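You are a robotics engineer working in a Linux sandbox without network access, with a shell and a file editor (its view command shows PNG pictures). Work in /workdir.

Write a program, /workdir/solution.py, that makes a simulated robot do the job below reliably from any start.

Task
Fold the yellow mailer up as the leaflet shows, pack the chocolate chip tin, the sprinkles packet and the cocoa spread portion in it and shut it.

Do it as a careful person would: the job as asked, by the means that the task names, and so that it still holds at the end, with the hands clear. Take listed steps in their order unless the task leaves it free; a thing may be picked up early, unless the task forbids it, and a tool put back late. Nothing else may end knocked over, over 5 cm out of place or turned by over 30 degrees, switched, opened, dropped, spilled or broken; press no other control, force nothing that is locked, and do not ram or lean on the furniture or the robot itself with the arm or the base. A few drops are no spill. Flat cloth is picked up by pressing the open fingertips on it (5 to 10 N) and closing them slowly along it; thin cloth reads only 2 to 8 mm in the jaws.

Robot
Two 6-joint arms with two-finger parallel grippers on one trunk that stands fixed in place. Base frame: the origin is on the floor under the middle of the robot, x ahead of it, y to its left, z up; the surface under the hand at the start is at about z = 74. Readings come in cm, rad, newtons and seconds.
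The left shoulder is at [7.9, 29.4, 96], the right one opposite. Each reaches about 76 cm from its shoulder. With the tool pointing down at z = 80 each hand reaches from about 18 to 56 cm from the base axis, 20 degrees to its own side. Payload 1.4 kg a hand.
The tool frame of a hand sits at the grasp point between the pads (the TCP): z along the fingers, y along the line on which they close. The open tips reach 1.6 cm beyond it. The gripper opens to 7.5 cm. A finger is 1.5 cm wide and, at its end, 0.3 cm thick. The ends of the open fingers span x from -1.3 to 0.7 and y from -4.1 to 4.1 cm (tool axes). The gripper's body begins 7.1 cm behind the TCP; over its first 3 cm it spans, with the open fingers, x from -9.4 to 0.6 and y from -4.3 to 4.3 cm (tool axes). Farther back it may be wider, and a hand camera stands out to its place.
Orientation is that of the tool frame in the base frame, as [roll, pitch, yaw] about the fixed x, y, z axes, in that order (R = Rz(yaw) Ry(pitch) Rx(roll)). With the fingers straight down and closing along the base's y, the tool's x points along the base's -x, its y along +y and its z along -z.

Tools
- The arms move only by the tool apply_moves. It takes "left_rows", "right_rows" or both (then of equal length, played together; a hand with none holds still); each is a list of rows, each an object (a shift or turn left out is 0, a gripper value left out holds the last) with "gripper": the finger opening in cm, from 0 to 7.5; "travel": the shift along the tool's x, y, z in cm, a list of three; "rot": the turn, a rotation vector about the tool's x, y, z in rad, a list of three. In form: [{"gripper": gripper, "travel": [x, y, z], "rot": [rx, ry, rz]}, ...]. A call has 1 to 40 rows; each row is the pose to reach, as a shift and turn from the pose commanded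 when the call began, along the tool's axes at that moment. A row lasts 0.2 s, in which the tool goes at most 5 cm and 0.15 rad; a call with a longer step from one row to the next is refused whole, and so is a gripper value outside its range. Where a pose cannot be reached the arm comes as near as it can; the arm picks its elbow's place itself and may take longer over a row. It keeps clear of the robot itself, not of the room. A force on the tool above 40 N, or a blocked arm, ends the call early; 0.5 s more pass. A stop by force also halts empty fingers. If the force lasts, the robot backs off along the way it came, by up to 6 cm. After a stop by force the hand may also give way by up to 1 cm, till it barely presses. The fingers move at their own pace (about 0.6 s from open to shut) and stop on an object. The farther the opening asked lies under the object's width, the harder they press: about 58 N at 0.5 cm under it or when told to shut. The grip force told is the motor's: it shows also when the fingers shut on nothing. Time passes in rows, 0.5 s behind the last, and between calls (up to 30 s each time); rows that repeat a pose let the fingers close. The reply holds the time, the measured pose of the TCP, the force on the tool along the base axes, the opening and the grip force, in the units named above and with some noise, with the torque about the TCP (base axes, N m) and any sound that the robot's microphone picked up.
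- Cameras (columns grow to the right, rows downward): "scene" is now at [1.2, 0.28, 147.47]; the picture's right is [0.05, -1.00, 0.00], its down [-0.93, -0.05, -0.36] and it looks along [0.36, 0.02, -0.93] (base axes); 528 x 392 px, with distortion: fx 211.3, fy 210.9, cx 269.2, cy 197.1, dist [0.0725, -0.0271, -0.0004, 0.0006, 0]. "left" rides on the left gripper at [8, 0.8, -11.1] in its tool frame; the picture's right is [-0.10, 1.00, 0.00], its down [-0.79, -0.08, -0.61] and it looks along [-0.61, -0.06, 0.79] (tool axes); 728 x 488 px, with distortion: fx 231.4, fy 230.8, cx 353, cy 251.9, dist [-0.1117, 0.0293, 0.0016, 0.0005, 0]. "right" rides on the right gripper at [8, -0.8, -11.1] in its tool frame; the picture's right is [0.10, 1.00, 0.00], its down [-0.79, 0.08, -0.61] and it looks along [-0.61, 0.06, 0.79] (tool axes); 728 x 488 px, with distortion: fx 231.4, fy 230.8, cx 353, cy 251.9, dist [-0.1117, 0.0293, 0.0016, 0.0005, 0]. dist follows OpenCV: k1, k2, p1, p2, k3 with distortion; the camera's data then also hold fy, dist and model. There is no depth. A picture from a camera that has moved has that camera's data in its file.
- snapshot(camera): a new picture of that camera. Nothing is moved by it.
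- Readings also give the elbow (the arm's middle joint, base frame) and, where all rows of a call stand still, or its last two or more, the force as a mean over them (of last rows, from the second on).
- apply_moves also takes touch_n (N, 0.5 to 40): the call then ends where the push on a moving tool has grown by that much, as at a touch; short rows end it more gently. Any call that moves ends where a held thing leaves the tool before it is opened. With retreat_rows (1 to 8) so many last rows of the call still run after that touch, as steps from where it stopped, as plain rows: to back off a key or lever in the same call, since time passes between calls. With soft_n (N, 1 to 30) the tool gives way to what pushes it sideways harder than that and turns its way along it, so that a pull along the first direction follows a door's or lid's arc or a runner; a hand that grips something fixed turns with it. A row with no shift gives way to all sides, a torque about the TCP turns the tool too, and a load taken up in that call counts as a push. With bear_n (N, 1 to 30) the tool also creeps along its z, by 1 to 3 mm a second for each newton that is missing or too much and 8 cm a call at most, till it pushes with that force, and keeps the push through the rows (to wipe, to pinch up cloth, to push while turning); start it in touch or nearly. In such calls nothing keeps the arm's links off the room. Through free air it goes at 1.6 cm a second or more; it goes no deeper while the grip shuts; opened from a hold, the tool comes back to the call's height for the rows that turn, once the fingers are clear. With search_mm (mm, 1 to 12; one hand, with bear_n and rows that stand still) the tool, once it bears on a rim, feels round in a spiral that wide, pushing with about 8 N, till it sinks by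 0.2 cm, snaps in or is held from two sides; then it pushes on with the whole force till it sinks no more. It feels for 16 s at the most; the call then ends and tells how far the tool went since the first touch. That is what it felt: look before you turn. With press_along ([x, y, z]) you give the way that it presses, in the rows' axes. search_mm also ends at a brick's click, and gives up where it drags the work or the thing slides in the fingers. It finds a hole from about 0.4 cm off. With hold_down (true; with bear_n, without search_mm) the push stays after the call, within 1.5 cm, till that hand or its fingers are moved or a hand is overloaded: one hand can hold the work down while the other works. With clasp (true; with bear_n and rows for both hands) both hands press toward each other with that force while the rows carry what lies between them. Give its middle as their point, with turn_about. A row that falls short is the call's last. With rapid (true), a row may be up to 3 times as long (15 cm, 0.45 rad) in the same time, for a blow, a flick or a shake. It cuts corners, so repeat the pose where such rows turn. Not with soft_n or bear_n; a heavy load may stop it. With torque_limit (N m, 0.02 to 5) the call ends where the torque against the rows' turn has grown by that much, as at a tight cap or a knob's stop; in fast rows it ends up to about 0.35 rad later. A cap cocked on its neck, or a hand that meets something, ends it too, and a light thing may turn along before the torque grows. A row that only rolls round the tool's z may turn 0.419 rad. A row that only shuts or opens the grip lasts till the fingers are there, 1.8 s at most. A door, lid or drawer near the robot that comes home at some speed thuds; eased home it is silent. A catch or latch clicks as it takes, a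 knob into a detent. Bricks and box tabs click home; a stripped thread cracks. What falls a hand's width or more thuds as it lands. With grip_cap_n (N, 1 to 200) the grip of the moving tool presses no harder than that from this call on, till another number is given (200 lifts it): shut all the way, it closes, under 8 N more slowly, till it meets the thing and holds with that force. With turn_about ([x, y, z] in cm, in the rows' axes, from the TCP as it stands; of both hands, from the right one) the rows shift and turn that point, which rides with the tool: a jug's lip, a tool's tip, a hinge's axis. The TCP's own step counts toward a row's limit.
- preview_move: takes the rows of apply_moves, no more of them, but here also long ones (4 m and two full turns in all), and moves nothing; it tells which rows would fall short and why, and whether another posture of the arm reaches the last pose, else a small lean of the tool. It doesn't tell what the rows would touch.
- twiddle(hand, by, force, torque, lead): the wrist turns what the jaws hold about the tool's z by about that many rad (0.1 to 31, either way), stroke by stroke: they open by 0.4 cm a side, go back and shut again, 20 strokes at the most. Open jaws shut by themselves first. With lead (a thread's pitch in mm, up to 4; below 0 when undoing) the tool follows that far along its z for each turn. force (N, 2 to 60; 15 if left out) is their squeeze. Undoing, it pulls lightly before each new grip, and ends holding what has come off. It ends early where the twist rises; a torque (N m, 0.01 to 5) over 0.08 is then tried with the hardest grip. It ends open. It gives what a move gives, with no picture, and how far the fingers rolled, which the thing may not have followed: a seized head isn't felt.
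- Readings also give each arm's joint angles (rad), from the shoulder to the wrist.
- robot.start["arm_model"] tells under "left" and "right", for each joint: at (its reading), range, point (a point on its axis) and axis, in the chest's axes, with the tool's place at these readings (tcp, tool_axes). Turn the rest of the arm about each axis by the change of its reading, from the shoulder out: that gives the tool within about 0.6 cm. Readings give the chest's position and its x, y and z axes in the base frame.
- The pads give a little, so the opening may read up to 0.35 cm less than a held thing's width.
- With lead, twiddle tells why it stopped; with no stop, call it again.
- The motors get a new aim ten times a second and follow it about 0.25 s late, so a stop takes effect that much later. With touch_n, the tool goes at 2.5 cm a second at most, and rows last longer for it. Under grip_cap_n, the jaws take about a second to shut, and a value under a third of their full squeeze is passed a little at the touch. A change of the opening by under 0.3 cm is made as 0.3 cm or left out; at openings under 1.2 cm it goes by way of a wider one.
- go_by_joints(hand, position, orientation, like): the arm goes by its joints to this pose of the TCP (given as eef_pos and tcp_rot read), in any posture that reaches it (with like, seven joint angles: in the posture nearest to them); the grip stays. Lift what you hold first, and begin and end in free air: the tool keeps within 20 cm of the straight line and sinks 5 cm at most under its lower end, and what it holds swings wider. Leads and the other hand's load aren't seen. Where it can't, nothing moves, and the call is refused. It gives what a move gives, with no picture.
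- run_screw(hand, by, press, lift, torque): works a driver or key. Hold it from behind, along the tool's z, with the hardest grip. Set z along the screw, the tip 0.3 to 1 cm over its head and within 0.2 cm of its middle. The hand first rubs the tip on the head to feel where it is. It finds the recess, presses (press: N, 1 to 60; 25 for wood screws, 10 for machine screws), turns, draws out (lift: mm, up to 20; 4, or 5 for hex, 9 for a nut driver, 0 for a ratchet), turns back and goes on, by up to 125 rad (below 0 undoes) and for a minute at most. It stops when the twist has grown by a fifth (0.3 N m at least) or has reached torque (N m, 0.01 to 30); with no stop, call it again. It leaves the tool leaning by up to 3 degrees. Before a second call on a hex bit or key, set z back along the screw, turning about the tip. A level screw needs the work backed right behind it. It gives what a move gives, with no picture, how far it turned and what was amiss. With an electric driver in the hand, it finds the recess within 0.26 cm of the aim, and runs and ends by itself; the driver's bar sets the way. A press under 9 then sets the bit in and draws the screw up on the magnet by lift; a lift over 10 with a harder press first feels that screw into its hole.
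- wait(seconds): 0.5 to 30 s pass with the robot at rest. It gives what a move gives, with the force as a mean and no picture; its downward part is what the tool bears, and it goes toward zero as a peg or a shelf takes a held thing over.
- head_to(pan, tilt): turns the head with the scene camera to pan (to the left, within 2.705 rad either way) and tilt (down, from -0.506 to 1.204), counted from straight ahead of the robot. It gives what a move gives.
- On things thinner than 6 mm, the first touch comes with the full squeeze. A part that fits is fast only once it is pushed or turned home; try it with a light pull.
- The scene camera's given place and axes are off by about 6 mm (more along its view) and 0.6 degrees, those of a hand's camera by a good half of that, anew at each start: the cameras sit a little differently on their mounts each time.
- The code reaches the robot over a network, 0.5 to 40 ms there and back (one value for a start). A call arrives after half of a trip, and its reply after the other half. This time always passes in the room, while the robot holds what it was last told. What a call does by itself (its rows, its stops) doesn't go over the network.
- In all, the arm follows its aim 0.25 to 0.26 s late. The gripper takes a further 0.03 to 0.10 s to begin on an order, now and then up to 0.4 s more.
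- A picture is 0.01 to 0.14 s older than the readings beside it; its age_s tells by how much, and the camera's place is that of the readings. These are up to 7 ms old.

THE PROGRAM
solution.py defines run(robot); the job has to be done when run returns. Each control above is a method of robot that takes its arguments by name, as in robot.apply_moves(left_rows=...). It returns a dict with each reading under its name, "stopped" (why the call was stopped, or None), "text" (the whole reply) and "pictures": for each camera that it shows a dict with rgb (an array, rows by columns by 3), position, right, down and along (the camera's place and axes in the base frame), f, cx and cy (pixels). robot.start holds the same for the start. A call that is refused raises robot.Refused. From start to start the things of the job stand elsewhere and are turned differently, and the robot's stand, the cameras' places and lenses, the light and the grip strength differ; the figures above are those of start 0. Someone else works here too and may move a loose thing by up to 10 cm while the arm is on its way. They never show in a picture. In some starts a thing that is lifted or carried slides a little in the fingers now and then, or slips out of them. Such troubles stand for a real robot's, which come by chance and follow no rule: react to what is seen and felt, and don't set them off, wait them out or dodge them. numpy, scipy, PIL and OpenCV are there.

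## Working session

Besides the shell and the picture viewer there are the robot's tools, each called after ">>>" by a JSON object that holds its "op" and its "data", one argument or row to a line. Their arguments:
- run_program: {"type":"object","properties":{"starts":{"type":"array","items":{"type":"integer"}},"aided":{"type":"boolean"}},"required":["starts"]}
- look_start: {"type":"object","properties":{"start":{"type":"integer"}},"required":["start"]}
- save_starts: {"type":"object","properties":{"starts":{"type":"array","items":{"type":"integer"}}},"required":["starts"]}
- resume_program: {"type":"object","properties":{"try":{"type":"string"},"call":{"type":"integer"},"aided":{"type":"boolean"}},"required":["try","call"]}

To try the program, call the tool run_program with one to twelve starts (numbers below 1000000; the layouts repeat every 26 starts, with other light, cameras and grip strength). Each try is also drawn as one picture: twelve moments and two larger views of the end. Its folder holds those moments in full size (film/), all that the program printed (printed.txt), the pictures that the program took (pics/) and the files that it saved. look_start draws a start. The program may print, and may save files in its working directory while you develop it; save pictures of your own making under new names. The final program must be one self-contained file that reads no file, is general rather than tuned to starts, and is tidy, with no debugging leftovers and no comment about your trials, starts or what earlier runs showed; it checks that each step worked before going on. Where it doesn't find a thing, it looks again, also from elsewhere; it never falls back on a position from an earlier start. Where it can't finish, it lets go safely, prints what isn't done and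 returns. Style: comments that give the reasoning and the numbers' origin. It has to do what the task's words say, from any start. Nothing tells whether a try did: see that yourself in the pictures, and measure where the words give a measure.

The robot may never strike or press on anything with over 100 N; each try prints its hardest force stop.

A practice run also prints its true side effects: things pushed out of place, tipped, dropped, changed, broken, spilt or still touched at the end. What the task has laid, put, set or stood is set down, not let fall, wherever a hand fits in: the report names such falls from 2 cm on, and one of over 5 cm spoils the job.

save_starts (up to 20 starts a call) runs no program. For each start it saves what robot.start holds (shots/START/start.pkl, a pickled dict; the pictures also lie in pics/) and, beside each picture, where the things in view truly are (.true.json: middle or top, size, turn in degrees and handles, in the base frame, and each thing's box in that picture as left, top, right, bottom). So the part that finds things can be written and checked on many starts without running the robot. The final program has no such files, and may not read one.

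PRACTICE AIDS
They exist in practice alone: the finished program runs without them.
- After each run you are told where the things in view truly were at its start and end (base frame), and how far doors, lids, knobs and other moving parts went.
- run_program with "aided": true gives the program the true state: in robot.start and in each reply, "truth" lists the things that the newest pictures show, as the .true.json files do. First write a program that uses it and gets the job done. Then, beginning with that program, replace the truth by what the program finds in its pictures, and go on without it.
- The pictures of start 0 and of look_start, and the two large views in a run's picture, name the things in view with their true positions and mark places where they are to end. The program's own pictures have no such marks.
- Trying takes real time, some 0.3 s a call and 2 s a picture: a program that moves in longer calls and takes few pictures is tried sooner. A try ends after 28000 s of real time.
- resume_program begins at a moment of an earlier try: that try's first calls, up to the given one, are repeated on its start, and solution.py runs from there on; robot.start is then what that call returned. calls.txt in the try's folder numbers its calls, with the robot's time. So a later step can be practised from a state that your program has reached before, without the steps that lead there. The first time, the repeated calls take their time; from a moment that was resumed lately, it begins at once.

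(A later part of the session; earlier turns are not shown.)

```bash
cd /workdir && wc -l src/* dev/*.py && cat src/a_geometry.py
```

```text
   243 src/a_geometry.py
   328 src/b_vision.py
   249 src/c_motion.py
   299 src/e_job.py
    46 dev/body.py
    13 dev/e10.py
    19 dev/e11.py
    16 dev/e2.py
    24 dev/e3.py
    18 dev/e4.py
    19 dev/e5.py
    30 dev/e6.py
    34 dev/e7.py
    20 dev/e8.py
    21 dev/e9.py
    16 dev/guard_an.py
    70 dev/harness.py
    35 dev/kin.py
    90 dev/lib.py
    19 dev/mont.py
     6 dev/off.py
    45 dev/sim.py
     9 dev/t1.py
    21 dev/t10.py
    18 dev/t11.py
    20 dev/t12.py
    11 dev/t13.py
    27 dev/t14.py
    15 dev/t15.py
    13 dev/t2.py
    16 dev/t3.py
     8 dev/t4.py
    11 dev/t5.py
    15 dev/t6.py
    48 dev/t7.py
    36 dev/t8.py
    15 dev/t9.py
    12 dev/vis.py
    21 dev/x1.py
    48 dev/x10.py
    35 dev/x11.py
    21 dev/x2.py
    19 dev/x3.py
     8 dev/x4.py
    18 dev/x5.py
    20 dev/x6.py
    12 dev/x7.py
     9 dev/x8.py
    15 dev/x9.py
  2181 total
import cmath
import math

import cv2
import numpy as np
from scipy.ndimage import map_coordinates
from scipy.spatial.transform import Rotation

# Units are cm, N and degrees; joint angles and rotation vectors are in rad.
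TABLE = 74.0
HANDS = ('left', 'right')
EX, EY, EZ = np.eye(3)


class Failed(Exception):
    """A step could not be made to work."""


def vec(*values):
    return np.array(values, float)


def unit(v):
    return v / (np.linalg.norm(v, axis=-1, keepdims=True) + 1e-12)


def rotv(w):
    angle = np.sqrt(w[0] * w[0] + w[1] * w[1] + w[2] * w[2])
    if angle < 1e-12:
        return np.eye(3)
    x, y, z = np.asarray(w) / angle
    k = np.array([[0, -z, y], [z, 0, -x], [-y, x, 0]])
    return np.eye(3) + np.sin(angle) * k + (1 - np.cos(angle)) * k @ k


def logr(rot):
    return Rotation.from_matrix(rot).as_rotvec()


def turn(axis, degrees):
    return rotv(np.radians(degrees) * np.asarray(axis))


def wrap(degrees):
    return (degrees + 180.0) % 360.0 - 180.0


def sind(degrees):
    return np.sin(np.radians(degrees))


def cosd(degrees):
    return np.cos(np.radians(degrees))


def heading(degrees):
    return vec(cosd(degrees), sind(degrees), 0)


def bearing(v):
    return np.degrees(np.arctan2(v[1], v[0]))


class Kinematics:
    """One arm, as robot.start['arm_model'] gives it."""
    JOINTS = [0, 1, 3, 4, 5, 6]     # the third of the seven readings never moves

    def __init__(self, start, hand):
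        model = start['arm_model'][hand]
        origin, axes = np.array(start['chest position']), np.array(start['chest axes'])
        self.zero = np.array(model['at'])[self.JOINTS]
        self.limits = np.array(model['range'])[self.JOINTS]
        self.points = np.array(model['point'])[self.JOINTS] @ axes + origin
        self.axes = unit(np.array(model['axis'])[self.JOINTS] @ axes)
        self.tcp = np.array(model['tcp']) @ axes + origin
        self.tool = Rotation.from_matrix((np.array(model['tool_axes']) @ axes).T).as_matrix()
        # For the closed-form solution: joints 2 to 4 swing in one upright plane, in which points are
        # complex numbers, and the last two axes cross in the wrist.
        up = self.axes[0] * np.sign(self.axes[0][2])
        self.plane = np.array([unit(np.cross(self.axes[1], up)), self.axes[1], up])
        wrist = self.points[5] + self.axes[5] * ((self.points[4] - self.points[5]) @ self.axes[5])
        self.wrist_in_tool = (wrist - self.tcp) @ self.tool
        self.knots = [complex(*(self.plane @ (p - self.points[0]))[::2])
                      for p in (*self.points[1:4], wrist)]
        self.hand = self.plane @ self.tool
        self.fifth = self.plane @ self.axes[4]

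    def chain(self, q):
        """TCP, tool axes, and each joint's point and axis."""
        rot, shift, points, axes = np.eye(3), np.zeros(3), [], []
        for point, axis, angle in zip(self.points, self.axes, q - self.zero):
            points.append(rot @ point + shift)
            axes.append(rot @ axis)
            step = rotv(axis * angle)
            shift = shift + rot @ (point - step @ point)
            rot = rot @ step
        return rot @ self.tcp + shift, rot @ self.tool, np.array(points), np.array(axes)

    def pose(self, q):
        return self.chain(q)[:2]

    def jacobian(self, q):
        p, rot, points, axes = self.chain(q)
        return p, rot, np.vstack([np.cross(axes, p - points).T, axes.T])

    def solve(self, p, rot):
        """Joint angles for a pose, and the room left to the nearest limit (below 0: out of reach)."""
        x, y, z = self.plane @ (p + rot @ self.wrist_in_tool - self.points[0])
        swing = math.atan2(y, x)
        hand = rotv((0, 0, -swing)) @ self.plane @ rot
        pitch = complex(*hand[::2, 2]) / complex(*self.hand[::2, 2])
        pitch /= abs(pitch) + 1e-12
        shoulder, elbow, cuff, wrist = self.knots
        upper, fore = elbow - shoulder, cuff - elbow
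        span = complex(math.hypot(x, y), z) + (cuff - wrist) * pitch - shoulder
        cos = (abs(span) ** 2 - abs(upper) ** 2 - abs(fore) ** 2) / (2 * abs(upper) * abs(fore))
        bend = cmath.rect(1, -math.acos(min(1, max(-1, cos)))) / (fore / upper) * abs(fore / upper)
        lift = cmath.phase(span / (upper + fore * bend))
        fifth = complex(*self.fifth[::2]) * pitch
        across, before = hand[0] * fifth.real + hand[2] * fifth.imag, self.fifth @ self.hand
        q = self.zero + (
            swing * np.sign(self.axes[0][2]), -lift, -cmath.phase(bend),
            lift + cmath.phase(bend) - cmath.phase(pitch),
            (math.asin(min(1, max(-1, hand[1, 2]))) - math.asin(self.hand[1, 2]))
            * np.sign(np.cross(self.fifth, self.hand[:, 2])[1]),
            (math.atan2(before[1], before[0]) - math.atan2(across[1], across[0]))
            * np.sign(self.axes[5] @ self.tool[:, 2]))
        middle = self.limits.mean(1)
        q = (q - middle + np.pi) % (2 * np.pi) - np.pi + middle
        return q, min((q - self.limits[:, 0]).min(), (self.limits[:, 1] - q).min(), 3 * (0.95 - cos))


# ---------------------------------------------------------------- the mailer
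# The blank, measured in rectified hand-camera pictures. Its frame lies in the middle of the floor
# panel: u runs along the length, v toward the lid. Paired panels are keyed by (name, sign of u).
CARD = 0.15
HALF_LENGTH, HALF_DEPTH, HEIGHT = 9.57, 5.6, 6.0


def lay_out_blank():
    """For each panel: its parent, a point of its crease, the way it sticks out, its outline."""
    def both(half):
        return half + [(-u, v) for u, v in half[::-1]]

    panels = {
        'floor': (None, (0, 0), (0, 1), both([(9.57, -5.6), (9.57, 5.6)])),
        'front': ('floor', (0, -5.6), (0, -1), both([(9.35, -11.5), (9.35, -5.6)])),
        'back': ('floor', (0, 5.6), (0, 1), both([(9.35, 5.6), (9.35, 11.6)])),
        'lid': ('back', (0, 11.6), (0, 1), both([(8.75, 11.6), (8.75, 22.57)])),
        'flap': ('lid', (0, 22.57), (0, 1),
                 both([(8.17, 22.57), (8.17, 26.2), (7.6, 27.5), (6.3, 28.08)])),
    }
    ear = [(9.35, 5.8), (13.9, 5.8), (14.3, 6.2), (14.3, 9.83), (11.93, 11.23), (9.35, 11.42)]
    wing = [(8.75, 11.75), (10, 12.05), (11, 12.67), (12, 13.67), (13, 15), (13.77, 16.4),
            (13.77, 20.27), (8.75, 22)]
    for s in (1, -1):
        for name, parent, outline in (
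                ('front ear', 'front', [(u, -v) for u, v in ear]),
                ('back ear', 'back', ear),
                ('wing', 'lid', wing),
                ('outer', 'floor', [(9.57, -5.63), (15.6, -5.63), (15.6, 5.63), (9.57, 5.63)]),
                ('rim', ('outer', s), [(15.6, -5.33), (16.05, -5.33), (16.05, 5.33), (15.6, 5.33)]),
                ('inner', ('rim', s),
                 [(16.05, -5.33), (21.8, -5.08), (21.8, 5.08), (16.05, 5.33)])):
            panels[name, s] = (parent, (s * outline[0][0], 0), (s, 0),
                               [(s * u, v) for u, v in outline])
    return panels


class Panel:
    def __init__(self, parent, crease, out, outline):
        self.parent = parent
        self.crease, self.out = vec(*crease, 0), vec(*out, 0)
        self.axis = np.cross(self.out, EZ)      # a positive angle folds the panel up
        corners = np.c_[np.array(outline, float), np.zeros(len(outline))]
        if np.cross(corners[1] - corners[0], corners[2] - corners[1])[2] < 0:
            corners = corners[::-1]
        self.corners = corners
        self.sides = np.roll(corners, -1, 0) - corners
        self.normals = unit(np.cross(self.sides, EZ))
        self.offsets = (self.normals * corners).sum(1)


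PANELS = {name: Panel(*spec) for name, spec in lay_out_blank().items()}
HINGES = list(PANELS)[1:]


def lineage(name):
    """The hinges that move a panel."""
    return [] if name == 'floor' else lineage(PANELS[name].parent) + [name]


class Mailer:
    """The blank at a place, with its creases at given angles."""

    def __init__(self, centre, axes, angles):
        self.centre, self.axes, self.angles = centre, axes, angles
        self.yaw = bearing(axes[:, 0])
        self.frames = {'floor': (centre, axes)}
        for name in HINGES:
            panel = PANELS[name]
            origin, rot = self.frames[panel.parent]
            folded = rot @ turn(panel.axis, angles[name])
            self.frames[name] = (origin + (rot - folded) @ panel.crease, folded)

    def at(self, u, v, z=0.0):
        return self.centre + self.axes @ vec(u, v, z)

    def on(self, name, points):
        """Where points of a panel, given as they lie in the flat blank, now are."""
        origin, rot = self.frames[name]
        return origin + np.asarray(points, float) @ rot.T

    def outline(self, name):
        return self.on(name, PANELS[name].corners)

    def bent(self, angles):
        return Mailer(self.centre, self.axes, {**self.angles, **angles})

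    def moved(self, centre, yaw):
        return Mailer(vec(centre[0], centre[1], self.centre[2]), turn(EZ, yaw), self.angles)

    def distance(self, points):
        """From each point to the nearest panel."""
        nearest = np.full(len(points), np.inf)
        for name, panel in PANELS.items():
            origin, rot = self.frames[name]
            local = (points - origin) @ rot
            beside = np.maximum((local @ panel.normals.T - panel.offsets).max(1), 0)
            nearest = np.minimum(nearest, np.hypot(beside, local[:, 2]))
        return nearest

    def trace(self, eye, targets):
        """The first panel (-1: none) on the ray to each target, and its depth (the target's is 1)."""
        first, depth = np.full(len(targets), -1), np.full(len(targets), np.inf)
        for i, (name, panel) in enumerate(PANELS.items()):
            origin, rot = self.frames[name]
            start, rays = (eye - origin) @ rot, (targets - eye) @ rot
            t = -start[2] / np.where(abs(rays[:, 2]) < 1e-9, 1e-9, rays[:, 2])
            inside = ((start + t[:, None] * rays) @ panel.normals.T <= panel.offsets).all(1)
            hit = inside & (t > 0) & (t < depth)
            first[hit], depth[hit] = i, t[hit]
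        return first, depth
```

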